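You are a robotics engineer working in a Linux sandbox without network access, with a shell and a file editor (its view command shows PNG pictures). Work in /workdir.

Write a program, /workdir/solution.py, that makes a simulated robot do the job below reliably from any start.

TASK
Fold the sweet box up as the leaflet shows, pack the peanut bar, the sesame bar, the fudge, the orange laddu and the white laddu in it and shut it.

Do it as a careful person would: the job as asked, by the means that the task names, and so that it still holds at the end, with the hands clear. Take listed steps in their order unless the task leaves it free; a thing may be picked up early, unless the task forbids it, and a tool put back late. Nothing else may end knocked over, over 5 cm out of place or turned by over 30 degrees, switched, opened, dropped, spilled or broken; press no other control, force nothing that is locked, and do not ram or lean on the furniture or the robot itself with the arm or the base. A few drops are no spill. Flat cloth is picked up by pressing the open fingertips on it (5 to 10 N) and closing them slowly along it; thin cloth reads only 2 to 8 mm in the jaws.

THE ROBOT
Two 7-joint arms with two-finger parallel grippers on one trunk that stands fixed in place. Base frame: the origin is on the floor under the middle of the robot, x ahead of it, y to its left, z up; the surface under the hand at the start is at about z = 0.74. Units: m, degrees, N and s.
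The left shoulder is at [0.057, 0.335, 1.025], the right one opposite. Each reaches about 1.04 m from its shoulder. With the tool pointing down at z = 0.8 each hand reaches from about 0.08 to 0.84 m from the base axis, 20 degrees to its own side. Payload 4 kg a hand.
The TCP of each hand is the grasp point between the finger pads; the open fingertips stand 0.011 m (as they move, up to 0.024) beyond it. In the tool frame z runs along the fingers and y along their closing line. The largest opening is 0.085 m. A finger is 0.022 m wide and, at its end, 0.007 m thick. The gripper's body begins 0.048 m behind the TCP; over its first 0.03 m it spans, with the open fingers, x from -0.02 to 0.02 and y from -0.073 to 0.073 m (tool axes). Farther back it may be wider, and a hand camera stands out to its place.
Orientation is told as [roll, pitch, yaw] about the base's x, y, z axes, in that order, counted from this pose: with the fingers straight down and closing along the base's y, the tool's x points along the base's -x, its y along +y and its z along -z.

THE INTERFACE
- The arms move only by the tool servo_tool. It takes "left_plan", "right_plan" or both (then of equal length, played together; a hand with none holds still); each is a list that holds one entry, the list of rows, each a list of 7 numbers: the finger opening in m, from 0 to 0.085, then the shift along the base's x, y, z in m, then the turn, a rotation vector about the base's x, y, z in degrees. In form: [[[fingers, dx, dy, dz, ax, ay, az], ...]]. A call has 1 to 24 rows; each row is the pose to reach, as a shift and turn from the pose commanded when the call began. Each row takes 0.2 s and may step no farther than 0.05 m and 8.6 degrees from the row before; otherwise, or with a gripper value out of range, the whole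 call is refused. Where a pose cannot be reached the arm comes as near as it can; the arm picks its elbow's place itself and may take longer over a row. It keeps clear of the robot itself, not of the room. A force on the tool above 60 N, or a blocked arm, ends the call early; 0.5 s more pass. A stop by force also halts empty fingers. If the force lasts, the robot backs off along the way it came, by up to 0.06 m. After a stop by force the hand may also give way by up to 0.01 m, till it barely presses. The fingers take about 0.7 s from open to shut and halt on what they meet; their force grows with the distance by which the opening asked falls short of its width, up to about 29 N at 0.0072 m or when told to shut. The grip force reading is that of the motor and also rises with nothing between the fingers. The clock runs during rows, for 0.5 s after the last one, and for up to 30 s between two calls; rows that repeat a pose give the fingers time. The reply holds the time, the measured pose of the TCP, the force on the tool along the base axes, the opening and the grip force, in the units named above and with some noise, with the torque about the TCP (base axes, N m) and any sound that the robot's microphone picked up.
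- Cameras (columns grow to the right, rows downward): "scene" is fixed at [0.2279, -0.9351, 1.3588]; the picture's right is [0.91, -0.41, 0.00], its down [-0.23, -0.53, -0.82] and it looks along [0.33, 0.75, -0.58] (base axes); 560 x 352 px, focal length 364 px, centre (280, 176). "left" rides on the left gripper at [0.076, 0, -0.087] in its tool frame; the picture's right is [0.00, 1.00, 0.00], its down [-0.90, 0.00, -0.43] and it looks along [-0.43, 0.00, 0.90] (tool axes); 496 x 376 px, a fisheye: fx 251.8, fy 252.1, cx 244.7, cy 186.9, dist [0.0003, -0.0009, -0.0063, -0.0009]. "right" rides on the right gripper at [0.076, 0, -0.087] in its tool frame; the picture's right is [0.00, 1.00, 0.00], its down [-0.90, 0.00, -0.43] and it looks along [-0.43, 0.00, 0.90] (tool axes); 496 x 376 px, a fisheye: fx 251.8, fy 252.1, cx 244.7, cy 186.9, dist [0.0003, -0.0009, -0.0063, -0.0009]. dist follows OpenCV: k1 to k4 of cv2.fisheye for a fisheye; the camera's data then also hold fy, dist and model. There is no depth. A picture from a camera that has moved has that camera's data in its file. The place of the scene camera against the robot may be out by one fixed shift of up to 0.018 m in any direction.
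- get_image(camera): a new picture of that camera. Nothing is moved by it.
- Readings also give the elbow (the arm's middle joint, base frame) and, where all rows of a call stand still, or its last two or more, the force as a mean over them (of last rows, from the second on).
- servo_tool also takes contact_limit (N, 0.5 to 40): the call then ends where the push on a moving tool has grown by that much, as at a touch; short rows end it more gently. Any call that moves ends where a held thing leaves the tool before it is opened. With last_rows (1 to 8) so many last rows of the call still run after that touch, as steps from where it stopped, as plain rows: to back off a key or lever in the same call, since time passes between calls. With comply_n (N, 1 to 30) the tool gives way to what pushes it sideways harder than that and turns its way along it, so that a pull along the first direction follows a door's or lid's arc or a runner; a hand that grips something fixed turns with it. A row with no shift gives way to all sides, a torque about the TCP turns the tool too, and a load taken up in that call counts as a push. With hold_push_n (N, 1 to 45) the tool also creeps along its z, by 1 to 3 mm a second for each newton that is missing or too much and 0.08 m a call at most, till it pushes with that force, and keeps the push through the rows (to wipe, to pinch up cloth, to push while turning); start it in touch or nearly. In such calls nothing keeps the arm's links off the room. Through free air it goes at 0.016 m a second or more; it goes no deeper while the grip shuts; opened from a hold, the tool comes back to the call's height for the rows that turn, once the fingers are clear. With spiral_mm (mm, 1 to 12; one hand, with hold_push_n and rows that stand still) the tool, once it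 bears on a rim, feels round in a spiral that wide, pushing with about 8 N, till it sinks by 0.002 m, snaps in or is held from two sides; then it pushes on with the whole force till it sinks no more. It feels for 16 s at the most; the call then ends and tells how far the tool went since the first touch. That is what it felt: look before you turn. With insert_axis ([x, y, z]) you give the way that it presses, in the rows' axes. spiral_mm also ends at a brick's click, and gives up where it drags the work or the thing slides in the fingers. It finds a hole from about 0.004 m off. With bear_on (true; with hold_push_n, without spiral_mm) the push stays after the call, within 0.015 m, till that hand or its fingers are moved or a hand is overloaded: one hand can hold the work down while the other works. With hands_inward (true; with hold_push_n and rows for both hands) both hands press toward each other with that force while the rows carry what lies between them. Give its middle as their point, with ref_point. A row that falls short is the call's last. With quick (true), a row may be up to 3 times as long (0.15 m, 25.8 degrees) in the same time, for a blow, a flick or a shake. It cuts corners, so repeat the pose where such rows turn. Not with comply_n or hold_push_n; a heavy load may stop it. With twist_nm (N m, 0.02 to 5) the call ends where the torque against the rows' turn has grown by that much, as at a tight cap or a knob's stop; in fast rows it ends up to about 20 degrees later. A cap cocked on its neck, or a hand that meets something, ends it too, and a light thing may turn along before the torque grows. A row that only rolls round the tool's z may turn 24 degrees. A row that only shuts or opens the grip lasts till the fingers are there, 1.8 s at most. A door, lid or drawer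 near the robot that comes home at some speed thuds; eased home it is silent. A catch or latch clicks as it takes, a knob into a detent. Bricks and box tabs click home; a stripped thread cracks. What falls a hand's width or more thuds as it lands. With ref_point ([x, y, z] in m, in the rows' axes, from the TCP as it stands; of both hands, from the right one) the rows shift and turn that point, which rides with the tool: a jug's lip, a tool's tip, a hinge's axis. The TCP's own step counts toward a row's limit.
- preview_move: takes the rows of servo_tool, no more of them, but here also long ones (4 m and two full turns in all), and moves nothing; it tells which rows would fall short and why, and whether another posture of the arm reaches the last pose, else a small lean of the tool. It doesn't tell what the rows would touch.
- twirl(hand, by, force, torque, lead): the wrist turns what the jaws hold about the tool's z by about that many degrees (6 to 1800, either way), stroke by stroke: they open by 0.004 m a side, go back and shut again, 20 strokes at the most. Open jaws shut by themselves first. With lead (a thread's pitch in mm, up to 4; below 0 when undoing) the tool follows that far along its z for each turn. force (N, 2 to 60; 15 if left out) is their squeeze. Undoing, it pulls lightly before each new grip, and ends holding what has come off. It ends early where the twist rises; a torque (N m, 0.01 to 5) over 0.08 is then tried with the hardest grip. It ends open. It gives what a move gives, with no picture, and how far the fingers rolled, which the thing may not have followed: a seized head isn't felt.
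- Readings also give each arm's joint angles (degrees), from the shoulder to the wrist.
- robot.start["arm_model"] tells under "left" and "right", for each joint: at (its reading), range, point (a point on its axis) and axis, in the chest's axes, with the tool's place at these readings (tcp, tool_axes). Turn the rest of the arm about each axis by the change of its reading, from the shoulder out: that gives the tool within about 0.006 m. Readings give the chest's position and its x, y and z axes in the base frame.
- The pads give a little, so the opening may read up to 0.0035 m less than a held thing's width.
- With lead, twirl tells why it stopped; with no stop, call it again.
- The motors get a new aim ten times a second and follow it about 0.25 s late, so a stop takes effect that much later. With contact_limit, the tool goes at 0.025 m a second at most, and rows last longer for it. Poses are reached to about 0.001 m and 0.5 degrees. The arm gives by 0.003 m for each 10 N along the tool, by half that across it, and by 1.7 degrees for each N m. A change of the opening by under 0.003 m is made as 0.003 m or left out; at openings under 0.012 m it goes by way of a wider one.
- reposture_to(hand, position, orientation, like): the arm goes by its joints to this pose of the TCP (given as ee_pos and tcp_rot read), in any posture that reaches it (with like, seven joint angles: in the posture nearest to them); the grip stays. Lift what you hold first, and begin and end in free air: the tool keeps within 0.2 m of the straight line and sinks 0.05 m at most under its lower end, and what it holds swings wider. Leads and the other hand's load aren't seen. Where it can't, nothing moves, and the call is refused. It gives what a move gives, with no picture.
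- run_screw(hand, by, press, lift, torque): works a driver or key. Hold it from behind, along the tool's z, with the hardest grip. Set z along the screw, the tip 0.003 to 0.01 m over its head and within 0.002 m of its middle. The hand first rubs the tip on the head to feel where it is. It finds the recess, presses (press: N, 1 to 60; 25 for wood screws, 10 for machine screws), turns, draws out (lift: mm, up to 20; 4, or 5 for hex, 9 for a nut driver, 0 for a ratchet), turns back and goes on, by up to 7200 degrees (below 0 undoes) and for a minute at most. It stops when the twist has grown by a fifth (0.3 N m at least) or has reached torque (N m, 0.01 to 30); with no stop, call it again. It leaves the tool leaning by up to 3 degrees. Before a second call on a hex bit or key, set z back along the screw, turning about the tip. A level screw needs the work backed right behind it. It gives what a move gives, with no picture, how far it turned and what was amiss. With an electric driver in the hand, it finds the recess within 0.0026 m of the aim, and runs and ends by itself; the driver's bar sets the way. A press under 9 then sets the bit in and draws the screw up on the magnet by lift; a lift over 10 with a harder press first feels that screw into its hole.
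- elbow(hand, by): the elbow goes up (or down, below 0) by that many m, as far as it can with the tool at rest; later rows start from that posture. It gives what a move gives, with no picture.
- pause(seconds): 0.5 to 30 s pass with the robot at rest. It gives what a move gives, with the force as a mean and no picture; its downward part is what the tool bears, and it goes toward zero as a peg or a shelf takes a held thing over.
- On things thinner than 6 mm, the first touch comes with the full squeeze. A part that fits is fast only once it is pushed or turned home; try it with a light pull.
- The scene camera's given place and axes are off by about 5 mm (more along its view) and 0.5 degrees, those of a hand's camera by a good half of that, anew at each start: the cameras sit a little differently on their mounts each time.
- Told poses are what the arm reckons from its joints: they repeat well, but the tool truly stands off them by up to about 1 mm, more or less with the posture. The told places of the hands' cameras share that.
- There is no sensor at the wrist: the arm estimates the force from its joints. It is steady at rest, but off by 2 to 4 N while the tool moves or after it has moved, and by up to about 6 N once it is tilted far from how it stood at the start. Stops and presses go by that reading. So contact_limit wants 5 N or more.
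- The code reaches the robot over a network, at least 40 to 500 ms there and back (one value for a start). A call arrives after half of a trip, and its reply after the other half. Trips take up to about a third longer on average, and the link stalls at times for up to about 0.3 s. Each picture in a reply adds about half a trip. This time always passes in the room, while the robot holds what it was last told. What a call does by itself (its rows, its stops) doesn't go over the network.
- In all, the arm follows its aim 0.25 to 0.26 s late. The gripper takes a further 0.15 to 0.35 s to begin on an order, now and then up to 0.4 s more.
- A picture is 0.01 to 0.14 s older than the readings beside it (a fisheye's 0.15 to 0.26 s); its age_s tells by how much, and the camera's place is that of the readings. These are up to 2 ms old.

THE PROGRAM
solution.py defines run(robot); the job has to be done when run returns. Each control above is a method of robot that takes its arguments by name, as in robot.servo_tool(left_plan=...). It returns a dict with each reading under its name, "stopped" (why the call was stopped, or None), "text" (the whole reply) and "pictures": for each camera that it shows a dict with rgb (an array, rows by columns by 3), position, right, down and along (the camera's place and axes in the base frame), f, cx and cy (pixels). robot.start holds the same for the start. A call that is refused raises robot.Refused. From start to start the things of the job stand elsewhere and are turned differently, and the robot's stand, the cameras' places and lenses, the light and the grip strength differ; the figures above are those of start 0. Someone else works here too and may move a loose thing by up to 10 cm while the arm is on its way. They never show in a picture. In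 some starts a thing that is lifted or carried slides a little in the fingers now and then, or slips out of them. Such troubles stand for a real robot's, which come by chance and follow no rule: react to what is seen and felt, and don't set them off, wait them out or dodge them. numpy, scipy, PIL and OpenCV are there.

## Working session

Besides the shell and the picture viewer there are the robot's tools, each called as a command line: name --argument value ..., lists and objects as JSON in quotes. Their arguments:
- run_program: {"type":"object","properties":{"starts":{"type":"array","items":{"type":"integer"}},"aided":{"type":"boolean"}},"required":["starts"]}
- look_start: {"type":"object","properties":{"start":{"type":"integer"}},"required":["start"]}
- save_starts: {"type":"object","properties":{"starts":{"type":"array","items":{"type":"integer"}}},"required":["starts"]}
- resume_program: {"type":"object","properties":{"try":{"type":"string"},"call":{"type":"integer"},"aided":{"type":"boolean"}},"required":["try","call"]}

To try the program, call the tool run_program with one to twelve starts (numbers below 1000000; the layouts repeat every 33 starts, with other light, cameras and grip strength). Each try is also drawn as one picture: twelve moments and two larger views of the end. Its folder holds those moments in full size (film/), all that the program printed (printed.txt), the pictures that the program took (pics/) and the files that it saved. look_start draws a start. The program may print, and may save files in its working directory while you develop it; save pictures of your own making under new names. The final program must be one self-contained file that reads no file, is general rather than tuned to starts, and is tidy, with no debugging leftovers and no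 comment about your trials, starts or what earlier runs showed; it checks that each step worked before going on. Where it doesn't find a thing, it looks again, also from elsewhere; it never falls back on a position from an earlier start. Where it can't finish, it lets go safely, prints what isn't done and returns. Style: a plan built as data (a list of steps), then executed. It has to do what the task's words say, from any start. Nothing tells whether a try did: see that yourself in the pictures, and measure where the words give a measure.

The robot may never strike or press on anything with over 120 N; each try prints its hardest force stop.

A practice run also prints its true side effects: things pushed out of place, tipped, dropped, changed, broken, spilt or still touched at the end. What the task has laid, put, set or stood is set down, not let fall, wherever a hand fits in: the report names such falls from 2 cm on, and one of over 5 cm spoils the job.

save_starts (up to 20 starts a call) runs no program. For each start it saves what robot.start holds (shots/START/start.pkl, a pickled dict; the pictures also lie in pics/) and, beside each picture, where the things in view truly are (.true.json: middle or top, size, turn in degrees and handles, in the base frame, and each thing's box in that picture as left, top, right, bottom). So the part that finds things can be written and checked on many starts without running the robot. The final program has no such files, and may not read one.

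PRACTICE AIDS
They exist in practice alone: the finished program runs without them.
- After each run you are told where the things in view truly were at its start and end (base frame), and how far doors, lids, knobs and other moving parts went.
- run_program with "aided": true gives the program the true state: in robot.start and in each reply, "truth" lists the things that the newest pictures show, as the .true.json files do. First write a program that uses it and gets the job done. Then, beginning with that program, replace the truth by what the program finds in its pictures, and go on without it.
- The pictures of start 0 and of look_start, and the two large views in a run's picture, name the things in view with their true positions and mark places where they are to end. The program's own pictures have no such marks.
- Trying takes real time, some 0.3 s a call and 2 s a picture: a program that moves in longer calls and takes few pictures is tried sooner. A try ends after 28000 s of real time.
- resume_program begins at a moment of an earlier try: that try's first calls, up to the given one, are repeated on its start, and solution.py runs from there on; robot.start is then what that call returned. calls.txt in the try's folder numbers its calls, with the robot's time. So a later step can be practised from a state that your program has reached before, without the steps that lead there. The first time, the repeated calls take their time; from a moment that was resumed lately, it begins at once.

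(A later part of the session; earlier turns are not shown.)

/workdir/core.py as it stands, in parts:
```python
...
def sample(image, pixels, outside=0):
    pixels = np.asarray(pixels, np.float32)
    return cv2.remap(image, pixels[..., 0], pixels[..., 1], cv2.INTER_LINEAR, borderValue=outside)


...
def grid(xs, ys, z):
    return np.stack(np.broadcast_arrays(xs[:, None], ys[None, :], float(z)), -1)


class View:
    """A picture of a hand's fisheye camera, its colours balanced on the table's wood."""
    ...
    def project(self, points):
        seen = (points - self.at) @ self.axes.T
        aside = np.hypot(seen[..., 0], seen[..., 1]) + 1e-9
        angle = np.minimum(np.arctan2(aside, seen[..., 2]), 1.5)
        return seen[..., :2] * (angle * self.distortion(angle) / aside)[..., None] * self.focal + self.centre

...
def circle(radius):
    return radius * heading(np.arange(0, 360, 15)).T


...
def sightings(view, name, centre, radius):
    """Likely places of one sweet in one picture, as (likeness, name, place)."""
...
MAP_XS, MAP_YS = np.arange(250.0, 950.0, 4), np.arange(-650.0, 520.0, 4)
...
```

```bash
cd /workdir && cat src/c_sweets.py; cat src/dev.py
```

```text
# -------------------------------------------------------------- the sweets

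# A sweet's place is (x, y, yaw); its width lies along the yaw. `slot` is its place in the box.
Sweet = namedtuple("Sweet", "shape width length height colour slot")
SWEETS = {
    "peanut bar": Sweet("bar", 40, 90, 20, (220, 151, 99), (30, -36, 0)),
    "sesame bar": Sweet("bar", 40, 90, 20, (245, 212, 167), (-30, -36, 0)),
    "fudge": Sweet("square", 44, 44, 22, (170, 198, 105), (0, 48, 0)),
    "orange laddu": Sweet("ball", 41, 41, 33, (243, 157, 58), (-54, 43, 90)),
    "white laddu": Sweet("ball", 41, 41, 33, (242, 218, 200), (54, 43, 90)),
}
SYMMETRY = {"bar": 180, "square": 90, "ball": 15}
LABEL, LETTERING, STRIPE, CUP = (225, 220, 215), (185, 175, 168), (200, 75, 70), (60, 30, 25)
SWEET_LEVEL, BLUR = 20.0, 2.2
LEAST_LIKENESS, TINT_SPREAD = 0.76, 0.06

# The jaws are asked for so much less than a sweet's width, in turn, until they bear on it. Fudge dents easily.
SQUEEZES = {"bar": (1.0, 1.1, 1.2, 1.3, 1.5, 1.9, 2.3, 2.7, 3.1, 3.5, 4.0),
            "square": (1.0, 1.0, 1.1, 1.2, 1.3, 1.5, 1.8, 2.2, 2.6, 3.0, 3.5),
            "ball": (1.4, 1.6, 1.9, 2.3, 2.8, 3.3, 3.8, 4.4, 5.0)}

Grasp = namedtuple("Grasp", "pick put goal")


def rectangle(width, length):
    return np.array([(1, 1), (-1, 1), (-1, -1), (1, -1)]) * (width / 2, length / 2)


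def circle(radius):
    return radius * heading(np.arange(0, 360, 15)).T


def placed(outline, place):
    return turned(outline, place[2]) + place[:2]


def footprint(name, place):
    sweet = SWEETS[name]
    outline = circle(sweet.width / 2) if sweet.shape == "ball" else rectangle(sweet.width, sweet.length)
    return placed(outline, place)


def top_points(name, place):
    """Points all over the sweet's top."""
    rim = footprint(name, place)
    rim = np.concatenate([np.linspace(a, b, int(np.linalg.norm(b - a) / 5) + 1, endpoint=False)
                          for a, b in zip(rim, np.roll(rim, -1, 0))])
    points = np.concatenate([place[:2] + (rim - place[:2]) * share for share in (1, 0.75, 0.5, 0.25)])
    return np.c_[points, np.full(len(points), SWEETS[name].height)]


def layers(sweet):
    """The sweet as a stack of flat shapes: height, outline and colour."""
    colour = np.array(sweet.colour, float)
    if sweet.shape == "ball":
        cup = [(z, circle(15 + z / 3), CUP) for z in sweep(0, 16, 2)]
        return cup + [(18 + 15 * sin(a), circle(19 * cos(a)), colour * (0.75 + 0.25 * sin(a)))
                      for a in sweep(0, 80, 10)]
    parts = [(rectangle(sweet.width, sweet.length), colour)]
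    if sweet.shape == "bar":
        parts.append((rectangle(sweet.width, 38), np.array(LABEL)))
    stack = [(z, outline, 0.75 * tint) for z in sweep(0, sweet.height, 2) for outline, tint in parts]
    if sweet.shape == "bar":
        parts += [(rectangle(sweet.width, 4) + (0, y), STRIPE) for y in (-17, 17)]
        parts.append((rectangle(33, 15), LETTERING))
    else:
        parts.append((circle(14), 0.75 * colour + 0.25 * np.array(LABEL)))
    return stack + [(sweet.height, outline, tint) for outline, tint in parts]


def likeness(top_view, cell, sweet, yaw, eye, ground):
    """How well each spot of a view from above matches the sweet as it looks from `eye`."""
    half = int((np.hypot(sweet.width, sweet.length) / 2 + 16) / cell)
    paint = np.full((2 * half + 1, 2 * half + 1, 4), (*ground, 0), np.uint8)
    for z, outline, colour in layers(sweet):
        seen = eye[:2] + (turned(outline, yaw) - eye[:2]) * (eye[2] - SWEET_LEVEL) / (eye[2] - z)
        corners = np.int32(16 * (seen[:, ::-1] / cell + half))
        cv2.fillConvexPoly(paint, corners, (*map(float, colour), 1), shift=4)
    mask = cv2.dilate(paint[..., 3], disc(round(7 / cell))).astype(np.float32)
    mask /= mask.sum()
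    pattern = cv2.GaussianBlur(paint[..., :3].astype(np.float32), (0, 0), BLUR / cell)
    pattern -= np.einsum("ij,ijk->k", mask, pattern)
    power = np.einsum("ij,ijk->", mask, pattern ** 2)
    shared = sum(cv2.filter2D(top_view[..., k], -1, pattern[..., k] * mask) for k in range(3))
    variance = cv2.filter2D((top_view ** 2).sum(2), -1, mask) - (cv2.filter2D(top_view, -1, mask) ** 2).sum(2)
    return shared / np.sqrt(power * np.maximum(variance, 0.35 * power))


def from_above(view, xs, ys, cell):
    """The view laid out flat, and the colour of the ground; wide stretches of plain card are given that colour."""
    pixels = view.project(grid(xs, ys, SWEET_LEVEL))
    flat, wood, card = sample(view.rgb, pixels), sample(view.wood, pixels) > 0.5, sample(view.card, pixels) > 0.5
    ground = np.median(np.vstack([flat[wood if 2.5 * wood.sum() > card.sum() else card], WOOD]), axis=0).clip(0, 255)
    if card.any():
        hue = cv2.GaussianBlur(flat[..., 1] / (flat[..., 0] + 1), (0, 0), 1 / cell)
        plain = (card & (np.abs(hue - np.median(hue[card])) < 0.04)).astype(np.uint8)
        _, patches = cv2.connectedComponents(cv2.morphologyEx(plain, cv2.MORPH_OPEN, disc(round(3 / cell))))
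        wide = (patches > 0) & (np.bincount(patches.ravel())[patches] * cell ** 2 > 2000)
        flat[cv2.dilate(wide.astype(np.uint8), disc(round(2 / cell))) > 0] = ground
    return cv2.GaussianBlur(flat, (0, 0), BLUR / cell), ground


def best_matches(view, sweet, centre, radius, cell, yaws, eye, count=1):
    """The places within `radius` of `centre` that look most like the sweet, with their likeness."""
    steps = np.arange(-radius - 66, radius + 66 + cell, cell)
    xs, ys = centre[0] + steps, centre[1] + steps
    top_view, ground = from_above(view, xs, ys, cell)
    scores = np.array([likeness(top_view, cell, sweet, yaw, eye, ground) for yaw in yaws])
    inside = np.abs(steps) <= radius
    best, matches = scores.max(0) * np.outer(inside, inside), []
    for _ in range(count):
        row, column = np.unravel_index(np.argmax(best), best.shape)
        yaw = yaws[np.argmax(scores[:, row, column])]
        matches.append((best[row, column], np.array([xs[row], ys[column], yaw])))
        best[np.hypot(xs[:, None] - xs[row], ys - ys[column]) < 30] = 0
    return matches


def tint_error(view, sweet, place):
    """How far the colour seen at both ends of a sweet's top is from its own."""
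    ends = [(x, side * (sweet.length / 2 - inward)) for x in (-6, 0, 6) for side in (-1, 1) for inward in (6, 9, 12)]
    points = np.c_[placed(ends, place), np.full(len(ends), SWEET_LEVEL)]
    colour = np.median(sample(view.rgb, view.project(points)[None])[0], axis=0) + 1
    return np.linalg.norm(colour / colour.sum() - np.divide(sweet.colour, sum(sweet.colour)))


def sightings(view, name, centre, radius):
    """Likely places of one sweet in one picture, as (likeness, name, place)."""
    sweet = SWEETS[name]
    ball = sweet.shape == "ball"
    yaws = [0] if ball else np.arange(0, SYMMETRY[sweet.shape], 12)
    found = []
    for rough, place in best_matches(view, sweet, centre, radius, 3, yaws, np.array([0, 0, 1e4]), 3):
        if rough > 0.35:
            yaws = [0] if ball else place[2] + sweep(-12, 12, 2)
            score, place = best_matches(view, sweet, place, 14, 1, yaws, view.at - (*place[:2], 0))[0]
            found.append((score - 2 * max(tint_error(view, sweet, place) - TINT_SPREAD, 0), name, place))
    return found


def sort_out(found):
    """Shares the places out among the sweets so that their likenesses add up to the most."""

    def apart(a, b):
        return np.linalg.norm((a[2] - b[2])[:2]) > 36

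    choices = {name: [] for name in SWEETS}
    for seen in sorted(found, key=lambda seen: -seen[0]):
        if seen[0] > LEAST_LIKENESS and all(apart(seen, better) for better in choices[seen[1]]):
            choices[seen[1]].append(seen)
    sets = (list(filter(None, picks)) for picks in itertools.product(*(own[:3] + [None] for own in choices.values())))
    best = max((picks for picks in sets if all(itertools.starmap(apart, itertools.combinations(picks, 2)))),
               key=lambda picks: sum(seen[0] for seen in picks))
    return {name: place for _, name, place in best}




# ======================= development harness (not part of the final file)
import pickle,base64,zlib,sys,time,traceback
TN={'front wall':'front wall','wall top':'wall top','inner wall':'inner wall','back wall':'back wall','lid':'lid','flap':'lid flap'}
for e_,t_ in (('near','right'),('far','left')): TN.update({e_+' side':t_+' side',e_+' front ear':t_+' front ear',e_+' back ear':t_+' back ear',e_+' wing':t_+' lid wing'})
def ab(n): return {'far wing':'fwi','near wing':'nwi'}.get(n) or ''.join(w[0] for w in n.split())
def trueplace(T):
    K={'front wall':(0,96.6),'back wall':(0,-96.6),'left side':(91.5,0),'right side':(-91.5,0)}; A=[];B=[]
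    for t in T:
        if t['name']=='sweet box': A.append((0,0)); B.append(t['centre'][:2])
        elif t['name'][10:] in K: A.append(K[t['name'][10:]]); B.append(t['pivot'][:2])
    if len(A)<2: return None
    a=np.array(A)@[1,1j]; b=np.array(B)@[1,1j]*1000; r=np.sum((b-b.mean())*np.conj(a-a.mean())); r/=abs(r); o=b.mean()-r*a.mean()
    return np.array([o.real,o.imag,np.degrees(np.angle(r))])
class Spy:
    def __init__(s,robot): s.r=robot; s.start=robot.start; s.Refused=robot.Refused; s.n=0; s.tp=np.zeros(3); s.A={}; np.set_printoptions(suppress=True); s.log=open('log.txt','w'); s.jl=open('joints.txt','w'); s.pics=[]; s.last=robot.start; s.job=None
    def p(s,*a): print(*a,file=s.log,flush=True)
    def servo_tool(s,**k):
        r=s.last=s.r.servo_tool(**k); s.n+=1; j=s.job; j.arms.reading=r
        f=sys._getframe(1)
        while f.f_code.co_name in ('move','go','travel','over','feel_along'): f=f.f_back
        print(s.n,f.f_code.co_name,*[f"{h[0]} {np.round(r[h+'_joint angles']).astype(int).tolist()} {np.round(j.arms.measured(h)[:6]).astype(int).tolist()}" for h in HANDS if h+'_plan' in k],file=s.jl,flush=True)
        o=f"  {s.n} {f.f_code.co_name}:{f.f_lineno-f.f_code.co_firstlineno} t{r['t']:.0f}"
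        for h in HANDS:
            if h+'_plan' in k: q=j.tip(h); o+=f" {h[0].upper()}{q[0]:.0f},{q[1]:.0f},{q[2]:.0f}"+(f" w{q[6]:.1f} g{j.arms.grip_force(h):.0f}" if (j.arms.grip_force(h)>1 and q[6]>.3 and f.f_code.co_name!='carry') or f.f_code.co_name=='close_on' else '')
            F=j.felt(h)
            if np.abs(F).max()>2.5: o+=f" f{h[0]}("+' '.join(f'{x:.0f}' for x in F)+')'
            J=np.array(r[h+'_joint angles']); lim=np.abs(J-(0,0,0,73.5,0,0,0))>np.array([175,126,175,71.5,175,117,175])-4
            if h+'_plan' in k and (lim.any() or J[5]<8 or J[1]<8): s.p(f'!J {s.n}',h,*J.round().astype(int))
        A={t['name'][10:]:t['now'] for t in r.get('truth') or [] if 'now' in t}
        for n in CREASES:
            if abs(A.get(TN[n],s.A.get(n,0))-s.A.get(n,0))>2.5: s.A[n]=A[TN[n]]; o+=f" *{ab(n)}{s.A[n]:.0f}"
        tp=trueplace(r.get('truth') or [])
        if tp is not None and np.any(np.abs(tp-s.tp)>(2.5,2.5,1.5)): o+=' *box'+','.join(f'{x:.0f}' for x in tp-j.box.place); s.tp=tp
        s.p(o)
        for l in r['text'].split('\n'):
            if not l.startswith(('t:','left_','right_','chest','stops so')) and 'joints allow' not in l: s.p(f'!! {s.n}',l[:170])
        return r
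    def reposture_to(s,**k):
        r=s.last=s.r.reposture_to(**k); s.n+=1; s.p('!! reposture',r[k['hand']+'_joint angles'],r['stopped']); return r
    def get_image(s,camera):
        r=s.last=s.r.get_image(camera=camera); s.n+=1; j=s.job
        s.pics.append(dict(n=s.n,hand=camera,pic=r['pictures'][camera],truth=r.get('truth'),place=j.box.place.copy(),angle=dict(j.box.angle),step=s.step)); return r
def run(robot):
    spy=Spy(robot); job=spy.job=Job(spy); first=0; states={}
    HOLDS=[None,LEFT_ON_FLOOR,RIGHT_ON_FLOOR,LEFT_ON_LID,LEFT_IN_TRAY]
    if STATE:
        S=pickle.loads(zlib.decompress(base64.b64decode(STATE))); spy.n=S.pop('n'); w=S.pop('what'); first=[p.what for p in PLAN].index(w)
        job.box.place=S.pop('place'); job.box.angle=S.pop('angle'); job.arms.aim=S.pop('aim'); job.arms.clicks=S.pop('clicks'); job.holding=HOLDS[S.pop('hold')]; job.__dict__.update(S)
    fit=Box.fit
    def logfit(b,views,reach,doubt,errors=None):
        r=fit(b,views,reach,doubt,errors)
        if reach[-1]<=3:
            T=spy.last.get('truth') or []; tp=trueplace(T); A={t['name'][10:]:t['now'] for t in T if 'now' in t}
            o=f" V{spy.n} {b.match:.2f} at {b.place.round(1)}"+(f" err {(b.place-tp).round(1)}" if tp is not None else '')
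            for n in CREASES:
                a=b.angle[n]; t=A.get(TN[n])
                if n not in ("wall top","inner wall") and (abs(a-shown.get(n,0))>5 or (t is not None and abs(a-t)>5)): o+=f" {ab(n)}={a:.0f}"+(f"/{t:.0f}" if t is not None else ''); shown[n]=a
            spy.p(re.sub(' +',' ',o))
            if errors: spy.p(' V cal',*[e.round(1).tolist() for e in errors.values()])
        return r
    rows0=Arms.rows
    def rows(a,paths,step):
        R=rows0(a,paths,step)
        if sys._getframe(1).f_code.co_name=='move':
            g=min(gap_between(**{**a.aim,**r}) for r in R)
            if g<0: spy.p(f'!G {spy.n+1} gap {g:.0f}')
        return R
    Arms.rows=rows
    shown={}; Box.fit=logfit
    so=sort_out
    def logsort(found):
        P=so(found); T={t['name']:t for t in spy.last.get('truth') or []}; o=f' S{spy.n}'
        for sc,n,p in found:
            if P.get(n) is p and sc<1: o+=f" {n.split()[0]} {sc:.2f} "+(f"e{(p[:2]-np.array(T[n]['centre'][:2])*1000).round().tolist()}" if n in T else str(p.round().tolist()))
        spy.p(o.replace('.0,',',').replace('.0]',']')); return P
    globals()['sort_out']=logsort
    si=sightings
    def logsight(view,name,c,r):
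        S=si(view,name,c,r)
        if r<20: spy.p(f' A{spy.n}',*[f'{sc:.2f} {(p-c)[:2].round()}' for sc,_,p in S[:1]])
        return S
    globals()['sightings']=logsight
    globals()['print']=lambda *a,**k:(__builtins__['print'] if isinstance(__builtins__,dict) else __builtins__.print)(*(a if k else ('XX',spy.n)+a),**(k or dict(file=spy.log,flush=True)))
    lg=job.let_go
    def let_go(): spy.get_image('scene'); return lg() if ATTEMPTS>1 else None
    job.let_go=let_go
    try:
        for i,step in list(enumerate(PLAN))[first:]:
            S={k:v for k,v in job.__dict__.items() if k not in ('robot','arms','box','holding','let_go')}
            S.update(n=spy.n,what=step.what,place=job.box.place,angle=job.box.angle,aim=job.arms.aim,clicks=job.arms.clicks,hold=[h is job.holding for h in HOLDS].index(True))
            states[i]=pickle.dumps(S); spy.step=i
            spy.p(f"== {i} {step.what} (call {spy.n}, t {job.arms.reading['t']:.0f})"+(f" edge {job.table_edge} work {job.work_place}" if i==2 else ''))
            if i==STOP: HOOK(job,spy); break
            if not carry_out(job,step): spy.p('XX FAILED'); break
        else: spy.p(f"== DONE t {job.arms.reading['t']:.0f}")
    except Exception: spy.p('XX',traceback.format_exc()[-900:])
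    finally:
        pickle.dump(states,open('states.pkl','wb')); pickle.dump(dict(pics=spy.pics,gain=job.gain,errors=job.errors),open('out.pkl','wb'))
def HOOK(job,spy): pass
def TR(job,spy,tag=''):
    T=spy.last.get('truth') or []; tp=trueplace(T); A={t['name'][10:]:t['now'] for t in T if 'now' in t}
    spy.p(' T',tag,(tp-job.box.place).round(1) if tp is not None else '',*[f"{ab(n)}={A[TN[n]]:.0f}" for n in CREASES if abs(A.get(TN[n],0))>0.9]); return {n:A[TN[n]] for n in CREASES if TN[n] in A},tp
```

```bash
cd /workdir && cat pv.py | head -30; python3 pv.py 070_start13 327,329,333 1.3 3
```

```text
import pickle,cv2,numpy as np,sys,glob
# pv.py run n,n,n [scale cols [x0 y0 x1 y1]]
d=(glob.glob('/workdir/runs/'+sys.argv[1]) or sorted(glob.glob('/workdir/runs/'+(sys.argv[1] if sys.argv[1]!='-' else '')+'*')))[-1]; P={p['n']:p for p in pickle.load(open(d+'/out.pkl','rb'))['pics']}
a=sys.argv[3:]; s=float(a[0]) if a else 1; c=int(a[1]) if a else 2; I=[]
for n in map(int,sys.argv[2].split(',')):
    im=P[n]['pic']['rgb']
    if P[n]['hand']=='scene': im=cv2.copyMakeBorder(im[:,32:528],12,12,0,0,0)
    if len(a)>2: x0,y0,x1,y1=map(int,a[2:]); im=im[y0:y1,x0:x1]
    im=cv2.resize(im,None,fx=s,fy=s,interpolation=cv2.INTER_AREA if s<1 else cv2.INTER_CUBIC); cv2.putText(im,f"{n}{P[n]['hand'][0]}",(2,13),0,.5,(255,0,0),1); I.append(im)
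I+=[I[0]*0]*(-len(I)%c); cv2.imwrite('/workdir/tmp/m.png',np.vstack([np.hstack(I[i:i+c]) for i in range(0,len(I),c)])[...,::-1])
```

View /workdir/tmp/m.png

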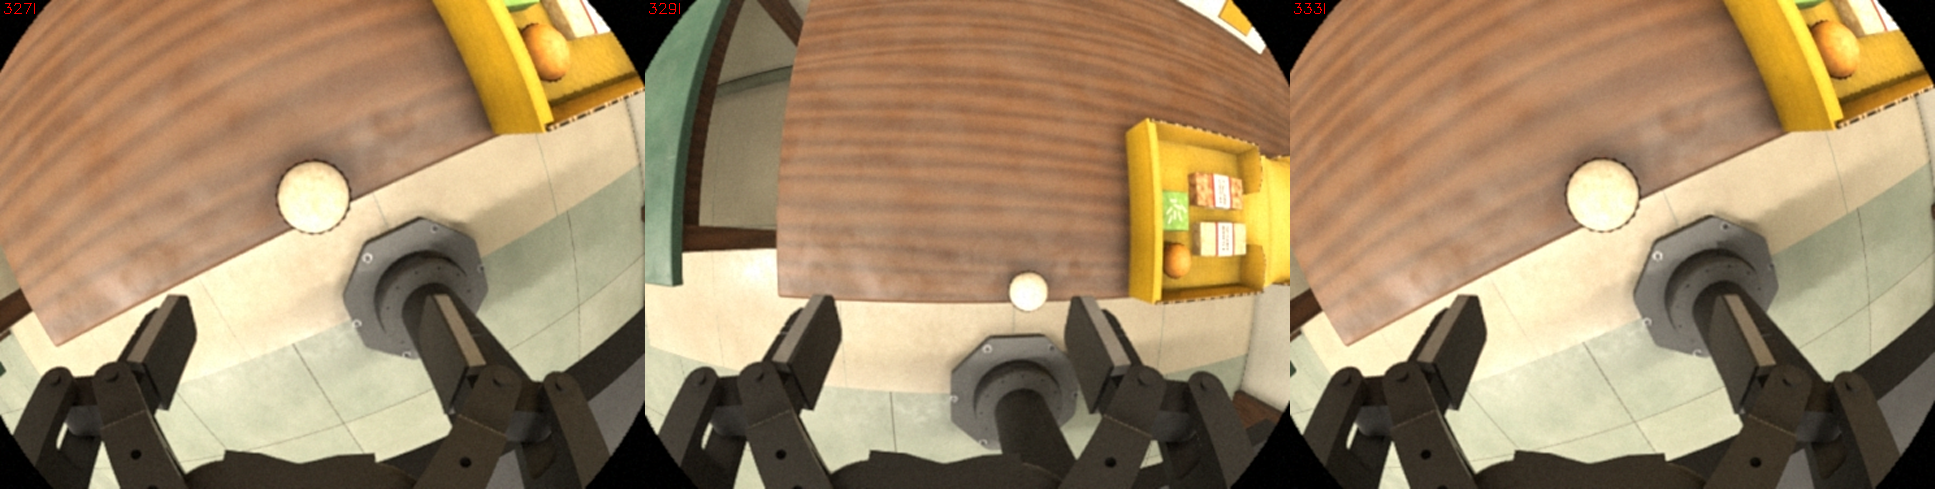

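```bash
cd /workdir && grep -n "^ S\|^ A\|^==" runs/070_start13/log.txt | sed -n 1,22p; cat > t_edge.py <<'E'
import pickle,sys
from core import *
d='runs/070_start13'; O=pickle.load(open(d+'/out.pkl','rb')); P={p['n']:p for p in O['pics']}
S=pickle.loads(pickle.load(open(d+'/states.pkl','rb'))[22]); print(S['sweets'],S['table_edge'])
S=pickle.loads(pickle.load(open(d+'/states.pkl','rb'))[3]); print(S['sweets'],S['table_edge'])
for n in (327,333,340):
    p=P[n]; v=View('left',p['pic'],O['gain']['left'],O['errors']['left'])
    print(n,[(round(s,2),pl.round(1)) for s,_,pl in sightings(v,'white laddu',np.array([490,122.]),130)],[t['centre'] for t in p['truth'] if t['name']=='white laddu'])
for p in O['pics']:
    t=[t['centre'] for t in p['truth'] if t['name']=='white laddu']
    if t and ('l' not in dir() or np.abs(np.array(t[0])-l).max()>.003): l=np.array(t[0]); print(p['n'],p['step'],l)
E
python3 t_edge.py
```

```text
1:== 0 find the blank (call 0, t 0)
9:== 1 find the sweets (call 13, t 16)
12: S18 peanut 0.90 e[1, 0] sesame 0.88 e[1, 0] fudge 0.95 e[1, 0] white 0.97 e[1, 0]
14: S20 sesame 0.88 e[1, 0] fudge 0.95 e[1, 0] white 0.97 e[1, 0] peanut 0.95 e[1, -1] orange 0.92 e[1, 1]
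15:== 2 clear the work place (call 20, t 27) edge 474.0 work [ 582. -185.    0.]
17: S22 fudge 0.93 e[0, 0]
19: A24 0.70 [-3.  0.]
25: A30 0.83 [-1.  1.]
27: S32 white 0.96 e[0, 0]
29: A34 0.91 [0 1]
35: A40 0.78 [0. 1.]
36:== 3 lay the blank straight (call 40, t 65)
53:== 4 fold the near side up (call 55, t 84)
67:== 5 fold the far side up (call 71, t 106)
89:== 6 turn the near front ear in (call 97, t 144)
100:== 7 turn the far front ear in (call 109, t 165)
109:== 8 fold the front wall up (call 117, t 177)
120:== 9 roll the inner wall in (call 129, t 202)
141:== 10 turn the near back ear in (call 149, t 248)
149:== 11 turn the far back ear in (call 158, t 263)
156:== 12 draw the tray nearer (call 166, t 275)
163:== 13 crease the near wing (call 174, t 287)
{'peanut bar': array([ 601.89106216, -134.72063825,   -0.63608399]), 'sesame bar': array([ 541.8947596 , -134.05454634,   -0.63608399]), 'fudge': array([572.82543956, -50.3927687 ,  -0.63608399]), 'orange laddu': array([518.77325959, -54.79297786,  89.36391601]), 'white laddu': array([490.        , 122.        ,  64.18597408])} 474.0
{'peanut bar': array([738.,  54.,  88.]), 'sesame bar': array([659., 149., 106.]), 'fudge': array([562.        , 102.        ,  65.57324599]), 'orange laddu': array([743, 243,   0]), 'white laddu': array([490.        , 122.        ,  64.18597408])} 474.0
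327 [(np.float32(0.72), array([491., 122.,   0.])), (np.float32(0.57), array([362., 120.,   0.])), (np.float32(0.63), array([376.,  38.,   0.]))] [[0.49, 0.122, 0.756]]
333 [(np.float32(0.72), array([491., 121.,   0.])), (np.float32(0.58), array([364., 120.,   0.])), (np.float32(0.62), array([377.,  38.,   0.]))] [[0.49, 0.122, 0.756]]
340 [(np.float32(0.74), array([490., 121.,   0.])), (np.float32(0.55), array([364., 118.,   0.])), (np.float32(0.47), array([465., 195.,   0.]))] [[0.49, 0.122, 0.756]]
3 0 [ 0.516 -0.055  0.756]
40 2 [0.49  0.122 0.756]
```

```bash
cd /workdir && cat src/b_box.py | sed -n 1,348p
```

```text
# ------------------------------------------------------------- the cameras

WOOD = np.array([128.0, 88.0, 70.0], np.float32)
# A camera's errors: shift (3), turn (3), zoom in percent, and how far bright edges spread in pixels.
CAMERA_DOUBT = np.array([3.0, 3.0, 4.0, 0.4, 0.4, 0.4, 0.6, 0.5])


def sample(image, pixels, outside=0):
    pixels = np.asarray(pixels, np.float32)
    return cv2.remap(image, pixels[..., 0], pixels[..., 1], cv2.INTER_LINEAR, borderValue=outside)


def disc(radius):
    return cv2.getStructuringElement(cv2.MORPH_ELLIPSE, (2 * radius + 1,) * 2)


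def grid(xs, ys, z):
    return np.stack(np.broadcast_arrays(xs[:, None], ys[None, :], float(z)), -1)


class View:
    """A picture of a hand's fisheye camera, its colours balanced on the table's wood."""

    def __init__(self, hand, picture, gain, errors):
        self.hand = hand
        self.picture = picture
        self.correct(errors)
        self.rgb = picture["rgb"].astype(np.float32) * gain
        red, green, blue = cv2.split(cv2.GaussianBlur(self.rgb, (0, 0), 0.7))
        self.yellowness = green - blue
        self.card = ((green - blue > 0.33 * green + 8) & (green < 1.1 * red)).astype(np.float32)
        smooth = cv2.morphologyEx(self.yellowness, cv2.MORPH_CLOSE, disc(6))
        seam = (self.yellowness < 0.65 * smooth) * cv2.morphologyEx(self.card, cv2.MORPH_CLOSE, disc(6))
        self.cut = self.card + 8 * cv2.GaussianBlur(seam, (0, 0), 2.5)
        self.wood = ((red > 1.17 * green) & (red < 1.9 * green) & (blue > 0.62 * green)
                     & (red > 50) & (green < 165)).astype(np.float32)
        black = ((red < 1.3 * blue + 4) & (red < 75)).astype(np.uint8)
        black = cv2.dilate(cv2.morphologyEx(black, cv2.MORPH_OPEN, disc(3)), disc(4))
        self.clear = 1 - black.astype(np.float32)

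    def correct(self, errors):
        picture = self.picture
        axes = np.array([picture["right"], picture["down"], picture["along"]])
        self.at = 1000 * np.array(picture["position"]) - TABLE_ORIGIN + errors[:3] @ axes
        self.axes = rotation(errors[3:6]) @ axes
        self.focal = np.array([picture["f"], picture["fy"]]) * (1 + errors[6] / 100)
        self.centre = np.array([picture["cx"], picture["cy"]])
        self.spread = errors[7]

    def distortion(self, angle):
        return np.polyval([*self.picture["dist"][::-1], 1], angle ** 2)

    def project(self, points):
        seen = (points - self.at) @ self.axes.T
        aside = np.hypot(seen[..., 0], seen[..., 1]) + 1e-9
        angle = np.minimum(np.arctan2(aside, seen[..., 2]), 1.5)
        return seen[..., :2] * (angle * self.distortion(angle) / aside)[..., None] * self.focal + self.centre

    def rays(self, pixels):
        flat = (pixels - self.centre) / self.focal
        radius = np.linalg.norm(flat, axis=1) + 1e-9
        angle = radius
        for _ in range(4):
            angle = radius / self.distortion(np.minimum(angle, 1.5))
        return np.c_[flat * (np.sin(angle) / radius)[:, None], np.cos(angle)] @ self.axes


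def colour_gain(hand, pictures):
    """The factors that give the table the same colour in every camera and light."""
    colours = []
    for picture in pictures:
        view = View(hand, picture, np.ones(3, np.float32), np.zeros(8))
        pixels = view.project(grid(sweep(530, 760, 6), sweep(-650, 380, 6), 0))
        colours.append(sample(view.rgb, pixels)[np.linalg.norm(pixels - view.centre, axis=-1) < 220])
    colours = np.concatenate(colours)
    red, green, blue = colours.T
    wood = (red > 1.15 * green) & (red > 60) & (blue > 0.55 * green)
    require(wood.sum() > 100, "the table isn't in view")
    return WOOD / np.median(colours[wood], axis=0)


def card_evidence(views, points):
    """How much the views speak for card at these points (above 0) or against it."""
    votes, count = 0, 0
    for view in views:
        pixels = view.project(points)
        clear = sample(view.clear, pixels)
        votes, count = votes + clear * (2 * sample(view.card, pixels) - 1), count + clear
    return (votes + 0.4 * np.abs(votes)) / np.maximum(count, 1)


# ----------------------------------------------------------------- the box

CARD = 3.0
SIDE_X, EAR_Y, WALL_Y = 91.5, 93.3, 96.6
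WALL_HEIGHT, LID_LENGTH, FLAP_LENGTH = 51.0, 183.0, 42.0

# A panel of the flat blank hangs on its parent by a crease through `hinge`, and lies toward `out`.
Panel = namedtuple("Panel", "parent hinge out outline")


def mirrored(outline, sx=-1, sy=1):
    return [(sx * x, sy * y) for x, y in outline]


def symmetric(half):
    return half + mirrored(half)[::-1]


def make_panels():
    side = [(91.5, -93.3), (142.7, -93.3), (142.7, 93.3), (91.5, 93.3)]
    ear = [(94.5, 93.3), (140.5, 93.3), (140.5, 133), (130, 152.5), (94.5, 152.5)]
    wing = [(86.8, -155), (96, -158), (106, -166), (117, -181), (128, -201), (128, -307), (86.8, -323)]
    inner = [(89, 154.3), (86.5, 202.5), (67, 202.5), (64, 205.5), (35, 205.5), (32, 202.5)]
    panels = {
        "floor": (None, (0, 0), (1, 0), symmetric([(91.5, -96.6), (91.5, 96.6)])),
        "front wall": ("floor", (0, 96.6), (0, 1), symmetric([(92.5, 96.6), (92.5, 147.6)])),
        "wall top": ("front wall", (0, 147.6), (0, 1), symmetric([(89, 147.6), (89, 154.3)])),
        "inner wall": ("wall top", (0, 154.3), (0, 1), symmetric(inner)),
        "back wall": ("floor", (0, -96.6), (0, -1), symmetric([(90.5, -96.6), (90.5, -147.5)])),
        "lid": ("back wall", (0, -147.5), (0, -1), symmetric([(86.8, -147.5), (86.8, -330.5)])),
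        "flap": ("lid", (0, -330.5), (0, -1), symmetric([(81, -330.5), (69, -372.5)])),
    }
    for end, sx in (("near", -1), ("far", 1)):
        panels[end + " side"] = ("floor", (sx * 91.5, 0), (sx, 0), mirrored(side, sx))
        panels[end + " front ear"] = (end + " side", (0, 93.3), (0, 1), mirrored(ear, sx))
        panels[end + " back ear"] = (end + " side", (0, -93.3), (0, -1), mirrored(ear, sx, -1))
        panels[end + " wing"] = ("lid", (sx * 86.8, 0), (sx, 0), mirrored(wing, sx))
    return {name: Panel(parent, *(np.array(part, float) for part in parts))
            for name, (parent, *parts) in panels.items()}


PANELS = make_panels()
NAMES = list(PANELS)
CREASES = NAMES[1:]
HELD_BY_TABS = {"near side": 89.0, "far side": 89.0, "near front ear": 89.0, "far front ear": 89.0,
                "front wall": 89.0, "wall top": 85.0, "inner wall": 95.0}
NOTHING, CUT_EDGE = -1, -2
MAP_CORNER, MAP_SCALE = np.array([-150.0, -380.0]), 3


def make_panel_map():
    """A raster of the flat blank that holds each panel's number."""
    raster = np.full((300 * MAP_SCALE, 592 * MAP_SCALE), NOTHING, np.int16)
    for number, panel in enumerate(PANELS.values()):
        corners = (panel.outline - MAP_CORNER)[:, ::-1] * MAP_SCALE
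        cv2.fillPoly(raster, [corners.astype(np.int32)], number)
    return raster


def make_rim():
    """Points along the panels' outlines: panel number, place and outward normal."""
    rim = []
    for number, panel in enumerate(PANELS.values()):
        sense = np.sign(cv2.contourArea(panel.outline.astype(np.float32), True))
        for a, b in zip(panel.outline, np.roll(panel.outline, -1, 0)):
            length = np.linalg.norm(b - a)
            along = (b - a) / length
            if length > 9:
                rim += [(number, *(a + s * along), *turned(along, -90 * sense)) for s in sweep(4, length - 4, 6)]
    rim = np.array(rim)
    return rim[:, 0].astype(int), rim[:, 1:3], rim[:, 3:5]


PANEL_MAP = make_panel_map()
RIM_PANEL, RIM_POINT, RIM_NORMAL = make_rim()


def family(name):
    """A panel and all that hangs on it."""
    return [name] + [n for child in NAMES if PANELS[child].parent == name for n in family(child)]


class Box:
    """Where the box lies and how far each crease is folded, kept up to date from pictures."""

    def __init__(self, place=(0, 0, 0), angle=None):
        self.place = np.array(place, float)
        self.angle = dict(angle or dict.fromkeys(CREASES, 0.0))
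        self.match = 0.0

    def to_table(self, q):
        yaw = self.place[2]
        return np.r_[turned(q[:2], yaw) + self.place[:2], q[2], q[3] + yaw, turned(q[4:6], yaw), q[6]]

    def from_table(self, q):
        yaw = self.place[2]
        return np.r_[self.local(q[:2]), q[2], q[3] - yaw, turned(q[4:6], -yaw), q[6]]

    def local(self, points):
        return turned(points - self.place[:2], -self.place[2])

    def frames(self):
        """For each panel, the turn and shift that take the flat blank to the table frame."""
        turns, shifts = [rotation((0, 0, self.place[2]))], [np.r_[self.place[:2], 0]]
        for name in CREASES:
            parent, hinge, out, _ = PANELS[name]
            number = NAMES.index(parent)
            fold = rotation(np.array([out[1], -out[0], 0]) * self.angle[name])
            pivot = np.array([*hinge, CARD / 2])
            turns.append(turns[number] @ fold)
            shifts.append(turns[number] @ (pivot - fold @ pivot) + shifts[number])
        return np.array(turns), np.array(shifts)

    def folded(self, numbers, points):
        turns, shifts = self.frames()
        return np.einsum("nij,nj->ni", turns[numbers], points) + shifts[numbers]

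    def corners(self, name):
        outline = PANELS[name].outline
        return self.folded([NAMES.index(name)] * len(outline), np.c_[outline, np.full(len(outline), CARD)])

    def cast(self, view, rays, names=NAMES):
        """What each ray meets first (a panel's number, CUT_EDGE or NOTHING), and how far off."""
        met, depth = np.full(len(rays), NOTHING), np.full(len(rays), np.inf)
        turns, shifts = self.frames()
        for number in map(NAMES.index, names):
            eye, ways = (view.at - shifts[number]) @ turns[number], rays @ turns[number]
            near = CARD if eye[2] > CARD / 2 else 0
            for level, what in ((near, number), (CARD - near, CUT_EDGE)):
                far = (level - eye[2]) / (ways[:, 2] + 1e-12)
                cell = (eye[:2] + far[:, None] * ways[:, :2] - MAP_CORNER) * MAP_SCALE
                cell = np.clip(cell, 0, np.array(PANEL_MAP.shape) - 1).astype(int)
                hit = (PANEL_MAP[cell[:, 0], cell[:, 1]] == number) & (far > 0) & (far < depth)
                met[hit], depth[hit] = what, far[hit]
        return met, depth

    def sought_in(self, views, most_turn=180):
        """The box as it is found roughly, anywhere on the table: where most of it falls on card in the pictures."""
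        cell, half = 6, 65
        xs, ys = np.arange(-60, 1250, cell), np.arange(-950, 750, cell)
        spots = np.argwhere(PANEL_MAP[::12, ::12] >= 0) * 12
        flat = np.c_[spots / MAP_SCALE + MAP_CORNER, np.zeros(len(spots))]
        points = Box(angle=self.angle).folded(PANEL_MAP[tuple(spots.T)], flat)
        levels = CARD + 16 * np.round(points[:, 2] / 16)
        evidence = {z: card_evidence(views, grid(xs, ys, z)) for z in set(levels)}
        found = []
        for yaw in self.place[2] + sweep(-most_turn, most_turn, 3):
            cells, scores = np.int32(np.round(turned(points[:, :2], yaw) / cell + half)), 0
            for z, layer in evidence.items():
                shape = np.zeros((2 * half + 1,) * 2, np.float32)
                np.add.at(shape, tuple(cells[levels == z].T), 1)
                scores += cv2.matchTemplate(layer, shape, cv2.TM_CCORR)
            _, score, _, (column, row) = cv2.minMaxLoc(scores)
            found.append((score, xs[row + half], ys[column + half], yaw))
        return Box(max(found)[1:], self.angle)

    def seen_in(self, views, unknown):
        """The box as it is seen near this place; `unknown` gives the ranges of the creases that may have changed."""
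        box = Box(self.place, self.angle)
        for reaches_mm in ((20, 8), (35, 20, 12, 8)):
            box.fit(views, reaches_mm, {})
            for name, (low, high) in unknown.items():
                box.scan(views, name, low, high)
            box.fit(views, (5, 3), {name: 2.0 for name in CREASES if box.angle[name]})
            if box.match > 0.6:
                break
        return box

    def scan(self, views, name, low, high):
        """Sets one crease to the angle at which the box looks most like the pictures."""
        moving, angles = family(name), sweep(low, high, 3)
        swept = []
        for self.angle[name] in angles[::3]:
            swept += [self.corners(n) for n in moving]
        scores = np.zeros(len(angles))
        for view in views:
            area = np.zeros(view.clear.shape, np.uint8)
            cv2.fillConvexPoly(area, cv2.convexHull(np.int32(view.project(np.concatenate(swept)))), 1)
            rows, columns = np.nonzero(cv2.dilate(area, disc(6)) * view.clear)
            every = len(rows) // 6000 + 1
            rows, columns = rows[::every], columns[::every]
            rays, votes = view.rays(np.c_[columns, rows]), 2 * view.card[rows, columns] - 1
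            rest, rest_depth = self.cast(view, rays, [n for n in NAMES if n not in moving])
            for k, self.angle[name] in enumerate(angles):
                met, depth = self.cast(view, rays, moving)
                met = np.where(depth < rest_depth, met, rest)
                scores[k] += every * (votes[met >= 0].sum() + view.cut[rows, columns][met == CUT_EDGE].sum())
        self.angle[name] = angles[np.argmax(scores)]

    def match_edges(self, view, reach):
        """Pairs the rim points in sight with yellow edges at most `reach` off; also counts the former."""
        turns, shifts = self.frames()
        above = np.einsum("ni,ni->n", view.at - shifts, turns[:, :, 2]) > CARD / 2
        flat = np.c_[RIM_POINT, CARD * above[RIM_PANEL]]
        points = self.folded(RIM_PANEL, flat)
        pixels = view.project(points)
        along, outward = (view.project(self.folded(RIM_PANEL, flat + np.c_[way, np.zeros(len(way))])) - pixels
                          for way in (turned(RIM_NORMAL, 90), RIM_NORMAL))
        normals = turned(along, 90) / (np.linalg.norm(along, axis=1, keepdims=True) + 1e-9)
        normals *= np.sign(np.sum(normals * outward, axis=1, keepdims=True))
        keep = sample(view.clear, pixels[None])[0] > 0.99
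        for offset in (-3, 1.5, 3.5):
            met, _ = self.cast(view, view.rays(pixels + offset * normals))
            keep &= met == RIM_PANEL if offset < 0 else met < 0
        keep[0] |= not keep.any()
        numbers, flat, pixels, normals = RIM_PANEL[keep], flat[keep], pixels[keep], normals[keep]
        scale = view.focal[0] / np.linalg.norm(points[keep] - view.at, axis=1)
        limit = np.clip(reach * scale, 2, 60)[:, None]
        offsets = np.arange(-int(limit.max()) - 4, int(limit.max()) + 5)
        lines = pixels[:, None] + offsets[None, :, None] * normals[:, None]
        profile, card = sample(view.yellowness, lines), sample(view.card, lines)
        inner, outer = np.roll(profile, 3, 1), np.roll(profile, -3, 1)
        drop = np.roll(profile, 1, 1) - np.roll(profile, -1, 1)
        before, after = np.roll(drop, 1, 1), np.roll(drop, -1, 1)
        edge = ((drop >= before) & (drop > after) & (drop > 0.2 * inner) & (outer < 0.55 * inner)
                & (np.roll(card, 3, 1) > 0.5) & (sample(view.clear, lines) > 0.99) & (np.abs(offsets) <= limit))
        best = np.arange(len(edge)), np.argmin(np.where(edge, np.abs(offsets), 999), axis=1)
        fine = (after - before)[best] / (2 * np.maximum((2 * drop - before - after)[best], 1e-6))
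        seen = pixels + (offsets[best[1]] + fine)[:, None] * normals
        return [part[edge[best]] for part in (numbers, flat, seen, normals, scale)], len(numbers)

    def fit(self, views, reaches_mm, doubt, errors=None):
        """Fits the place, the creases in `doubt` and, if given, the cameras' errors to the edges seen.

        `match` then tells what share of the rim points in sight lie on an edge.
        """
        hands = list(errors or ())
        prior = np.r_[self.place, [self.angle[name] for name in doubt], np.zeros(8 * len(hands))]
        spread = np.r_[30, 30, 10, list(doubt.values()), np.tile(CAMERA_DOUBT, len(hands))]

        def misses(x):
            values = prior + x * spread
            self.place = values[:3]
            self.angle.update(zip(doubt, values[3:]))
            if errors:
                errors.update(zip(hands, values[3 + len(doubt):].reshape(-1, 8)))
                for view in views:
                    view.correct(errors[view.hand])
            turns, shifts = self.frames()
            parts = []
            for view, (numbers, flat, seen, normals, scale) in zip(views, matches):
                pixels = view.project(np.einsum("nij,nj->ni", turns[numbers], flat) + shifts[numbers])
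                parts.append((np.sum((pixels - seen) * normals, axis=1) + view.spread) / np.hypot(0.4, 0.4 * scale))
            return np.concatenate(parts)

        def costs(x, slack):
            miss = misses(x) / slack
            return np.r_[np.sign(miss) * np.sqrt(np.log1p(miss ** 2)), 2 * x]

        x = np.zeros(len(prior))
        for reach in reaches_mm:
            matches, counts = zip(*(self.match_edges(view, reach) for view in views))
            x = least_squares(costs, x, args=(max(1, reach / 2),), max_nfev=6, ftol=1e-3).x
            good = np.sum(np.abs(misses(x)) < 2.5)
        self.match = good / max(sum(counts), 90)
```

```bash
cd /workdir && cat > t_bare.py <<'E'
import pickle,sys,glob
from core import *
I=[]
for d in sorted(sum((glob.glob(f'runs/{r}_*') for r in sys.argv[1:]),[])):
    st=pickle.load(open(d+'/states.pkl','rb'))
    if 2 not in st: continue
    S=pickle.loads(st[2]); b=np.dstack([S['bare']*200]*3).astype(np.uint8); b[np.argmin(abs(MAP_XS-S['table_edge']))]=(0,0,255)
    for k,c in ((2,(255,0,0)),(3,(0,160,0))):
        if k in st:
            for p in pickle.loads(st[k])['sweets'].values(): cv2.circle(b,(int((p[1]-MAP_YS[0])/4),int((p[0]-MAP_XS[0])/4)),4,c,-1)
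    b=np.ascontiguousarray(b[::-1,::-1]); cv2.putText(b,d[5:],(2,12),0,.4,(0,255,255),1); I.append(cv2.copyMakeBorder(b,1,1,1,1,0,value=(255,255,0)))
c=6; I+=[I[0]*0]*(-len(I)%c); cv2.imwrite('tmp/m.png',np.vstack([np.hstack(I[i:i+c]) for i in range(0,len(I),c)])); print(MAP_XS[[0,-1]],MAP_YS[[0,-1]])
E
python3 t_bare.py 068 069 070
```

```text
[250. 946.] [-650.  518.]
```

View /workdir/tmp/m.png

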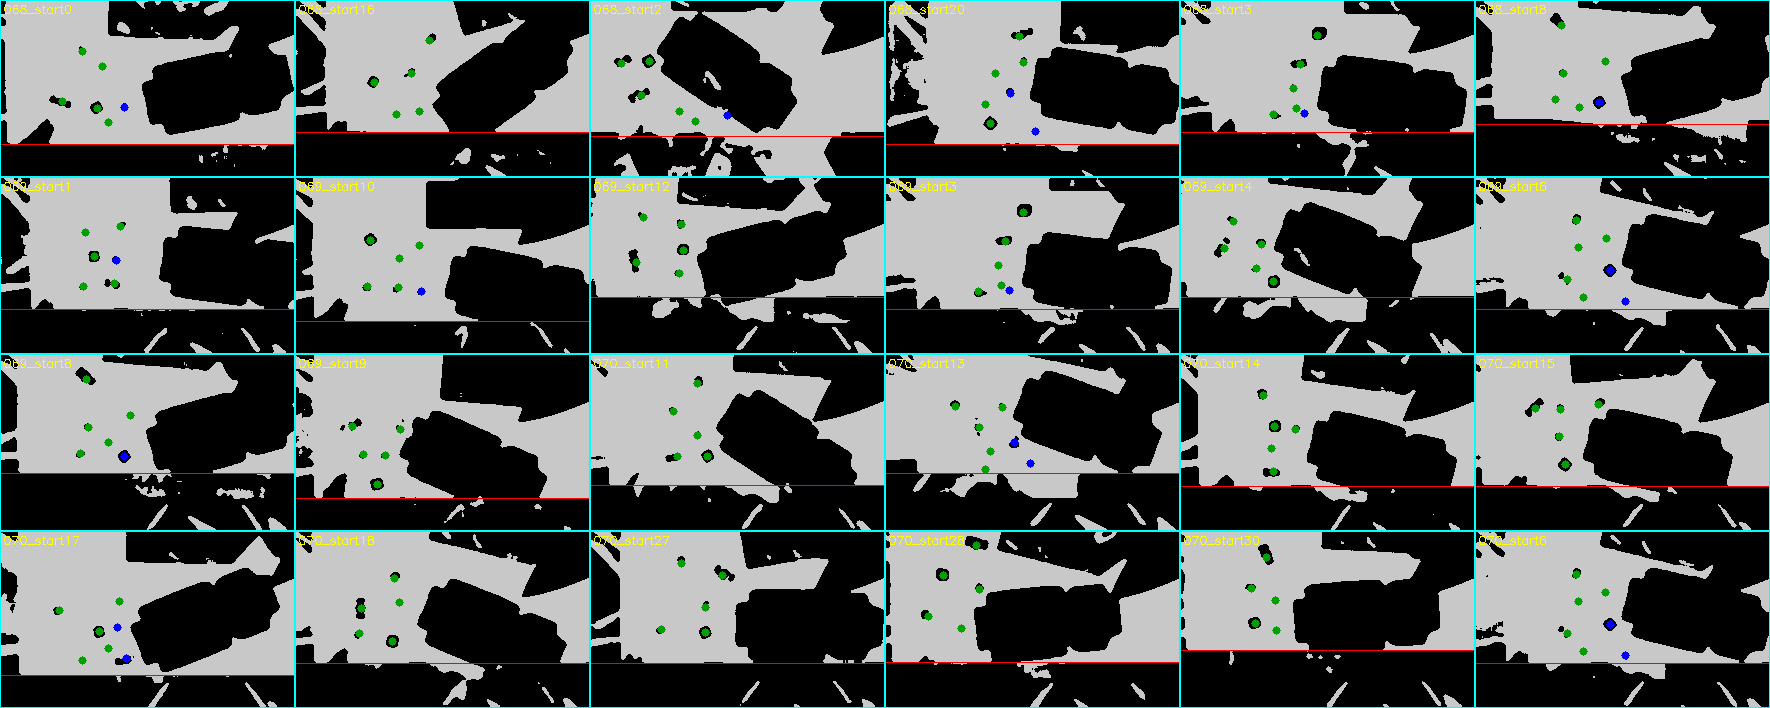

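```bash
cd /workdir && cat > t_edge2.py <<'E'
import pickle,sys,glob
from core import *
seen=set()
for d in sorted(glob.glob('runs/06[2-9]_*')+glob.glob('runs/07*_*'),reverse=True):
    s=d.split('start')[-1]
    if s in seen: continue
    try: O=pickle.load(open(d+'/out.pkl','rb')); st=pickle.load(open(d+'/states.pkl','rb')); S=pickle.loads(st[2])
    except Exception: continue
    P=[p for p in O['pics'] if p['step']==1][:2]
    if len(P)<2: continue
    seen.add(s); V=[View(p['hand'],p['pic'],O['gain'][p['hand']],O['errors'][p['hand']]) for p in P]; e=S['table_edge']; o=f'{s:>4} edge {e:.0f}'
    for v in V:
        px=v.project(grid(MAP_XS,MAP_YS,0)); rgb=sample(v.rgb,px); ok=(sample(v.clear*(1-v.card),px)>.9)&(MAP_YS<350)&(np.abs(MAP_YS-v.at[1])<350)
        for lo,hi in ((-50,-6),(8,50)):
            m=ok&((MAP_XS>e+lo)&(MAP_XS<e+hi))[:,None]; c=rgb[m]; r=c[:,0]/c[:,1]
            o+=f" | w{sample(v.wood,px)[m].mean():.2f} r{np.percentile(r,10):.2f}-{np.percentile(r,90):.2f} g{np.percentile(c[:,1],10):3.0f}-{np.percentile(c[:,1],90):3.0f}" if m.sum()>20 else ' | -'
    print(o)
E
python3 t_edge2.py
```

```text
   6 edge 422 | w0.31 r1.12-1.18 g 92-185 | w0.89 r1.25-1.48 g 54-113 | w0.00 r1.10-1.16 g123-218 | w0.99 r1.25-1.44 g 93-135
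  30 edge 474 | w0.10 r1.13-1.19 g 44-180 | w1.00 r1.28-1.38 g 92-113 | w0.01 r1.11-1.16 g174-215 | w1.00 r1.34-1.47 g 79- 96
  28 edge 426 | w0.16 r1.14-1.18 g 85-180 | w0.87 r1.25-1.36 g 57-112 | w0.01 r1.11-1.17 g138-263 | w0.97 r1.29-1.46 g115-154
  27 edge 422 | w0.00 r1.11-1.16 g102-195 | w0.93 r1.26-1.43 g 86-125 | w0.00 r1.09-1.14 g145-212 | w1.00 r1.24-1.43 g 87-140
  18 edge 422 | w0.31 r1.12-1.18 g 90-187 | w0.87 r1.26-1.45 g 50-114 | w0.02 r1.09-1.16 g110-222 | w1.00 r1.27-1.48 g 86-140
  17 edge 374 | w0.05 r1.06-1.16 g 85-206 | w0.86 r1.25-1.45 g 66-115 | w0.04 r1.06-1.16 g113-227 | w0.99 r1.29-1.46 g 92-130
  15 edge 422 | w0.35 r1.12-1.19 g 99-214 | w0.86 r1.24-1.36 g 40-127 | w0.03 r1.11-1.18 g 99-228 | w0.99 r1.30-1.49 g 83-137
  14 edge 422 | w0.37 r1.14-1.19 g 80-183 | w0.78 r1.18-1.40 g 61-121 | w0.05 r1.11-1.16 g135-221 | w1.00 r1.26-1.47 g 84-147
  13 edge 474 | w0.67 r1.13-1.21 g 78-167 | w0.95 r1.29-1.50 g 74-112 | w0.00 r1.07-1.16 g171-218 | w0.95 r1.23-1.45 g 83-139
  11 edge 426 | w0.10 r1.08-1.19 g 84-232 | w0.94 r1.23-1.49 g 86-138 | w0.03 r1.11-1.16 g107-232 | w1.00 r1.27-1.47 g 88-134
   9 edge 374 | w0.02 r1.06-1.18 g 65-204 | w0.84 r1.25-1.40 g 65-116 | w0.08 r1.06-1.19 g 72-224 | w1.00 r1.30-1.47 g 86-132
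   8 edge 474 | w0.02 r1.15-1.17 g114-206 | w0.98 r1.27-1.43 g 93-135 | w0.04 r1.13-1.18 g161-203 | w0.98 r1.29-1.48 g 75-118
   4 edge 470 | w0.64 r1.15-1.22 g 48-165 | w0.98 r1.29-1.52 g 76-107 | w0.01 r1.01-1.15 g183-231 | w0.97 r1.25-1.45 g 88-156
   3 edge 422 | w0.31 r1.11-1.18 g 77-217 | w0.86 r1.23-1.45 g 68-114 | w0.01 r1.09-1.16 g133-256 | w0.99 r1.26-1.44 g 97-145
  12 edge 470 | w0.51 r1.16-1.19 g 65-167 | w1.00 r1.29-1.38 g 82-102 | w0.01 r1.13-1.17 g172-232 | w1.00 r1.33-1.46 g 80-100
  10 edge 374 | w0.02 r1.05-1.13 g 93-210 | w0.91 r1.27-1.46 g 82-124 | w0.12 r1.06-1.23 g 58-197 | w1.00 r1.25-1.32 g109-120
   1 edge 422 | w0.06 r1.12-1.17 g 84-179 | w0.93 r1.27-1.46 g 81-119 | w0.00 r1.09-1.15 g137-225 | w0.99 r1.23-1.40 g 99-153
  20 edge 374 | w0.03 r1.06-1.15 g 84-201 | w0.86 r1.26-1.47 g 76-125 | w0.02 r1.09-1.14 g131-228 | w0.98 r1.23-1.43 g 93-147
   2 edge 406 | w0.41 r1.19-1.28 g 37-196 | w0.86 r1.23-1.53 g 41-138 | w0.01 r1.12-1.17 g191-292 | w0.75 r1.15-1.46 g100-229
  16 edge 422 | w0.02 r1.10-1.17 g 98-203 | w0.89 r1.23-1.42 g 80-131 | w0.00 r1.08-1.17 g185-231 | w1.00 r1.32-1.48 g 96-141
   0 edge 374 | w0.01 r1.05-1.14 g 94-214 | w0.91 r1.27-1.46 g 78-118 | w0.11 r1.13-1.17 g130-183 | w1.00 r1.27-1.45 g 79-128
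  25 edge 478 | w0.27 r1.15-1.19 g 84-163 | w0.37 r1.11-1.21 g119-193 | w0.05 r1.11-1.17 g143-188 | w0.79 r1.16-1.56 g 31-109
```

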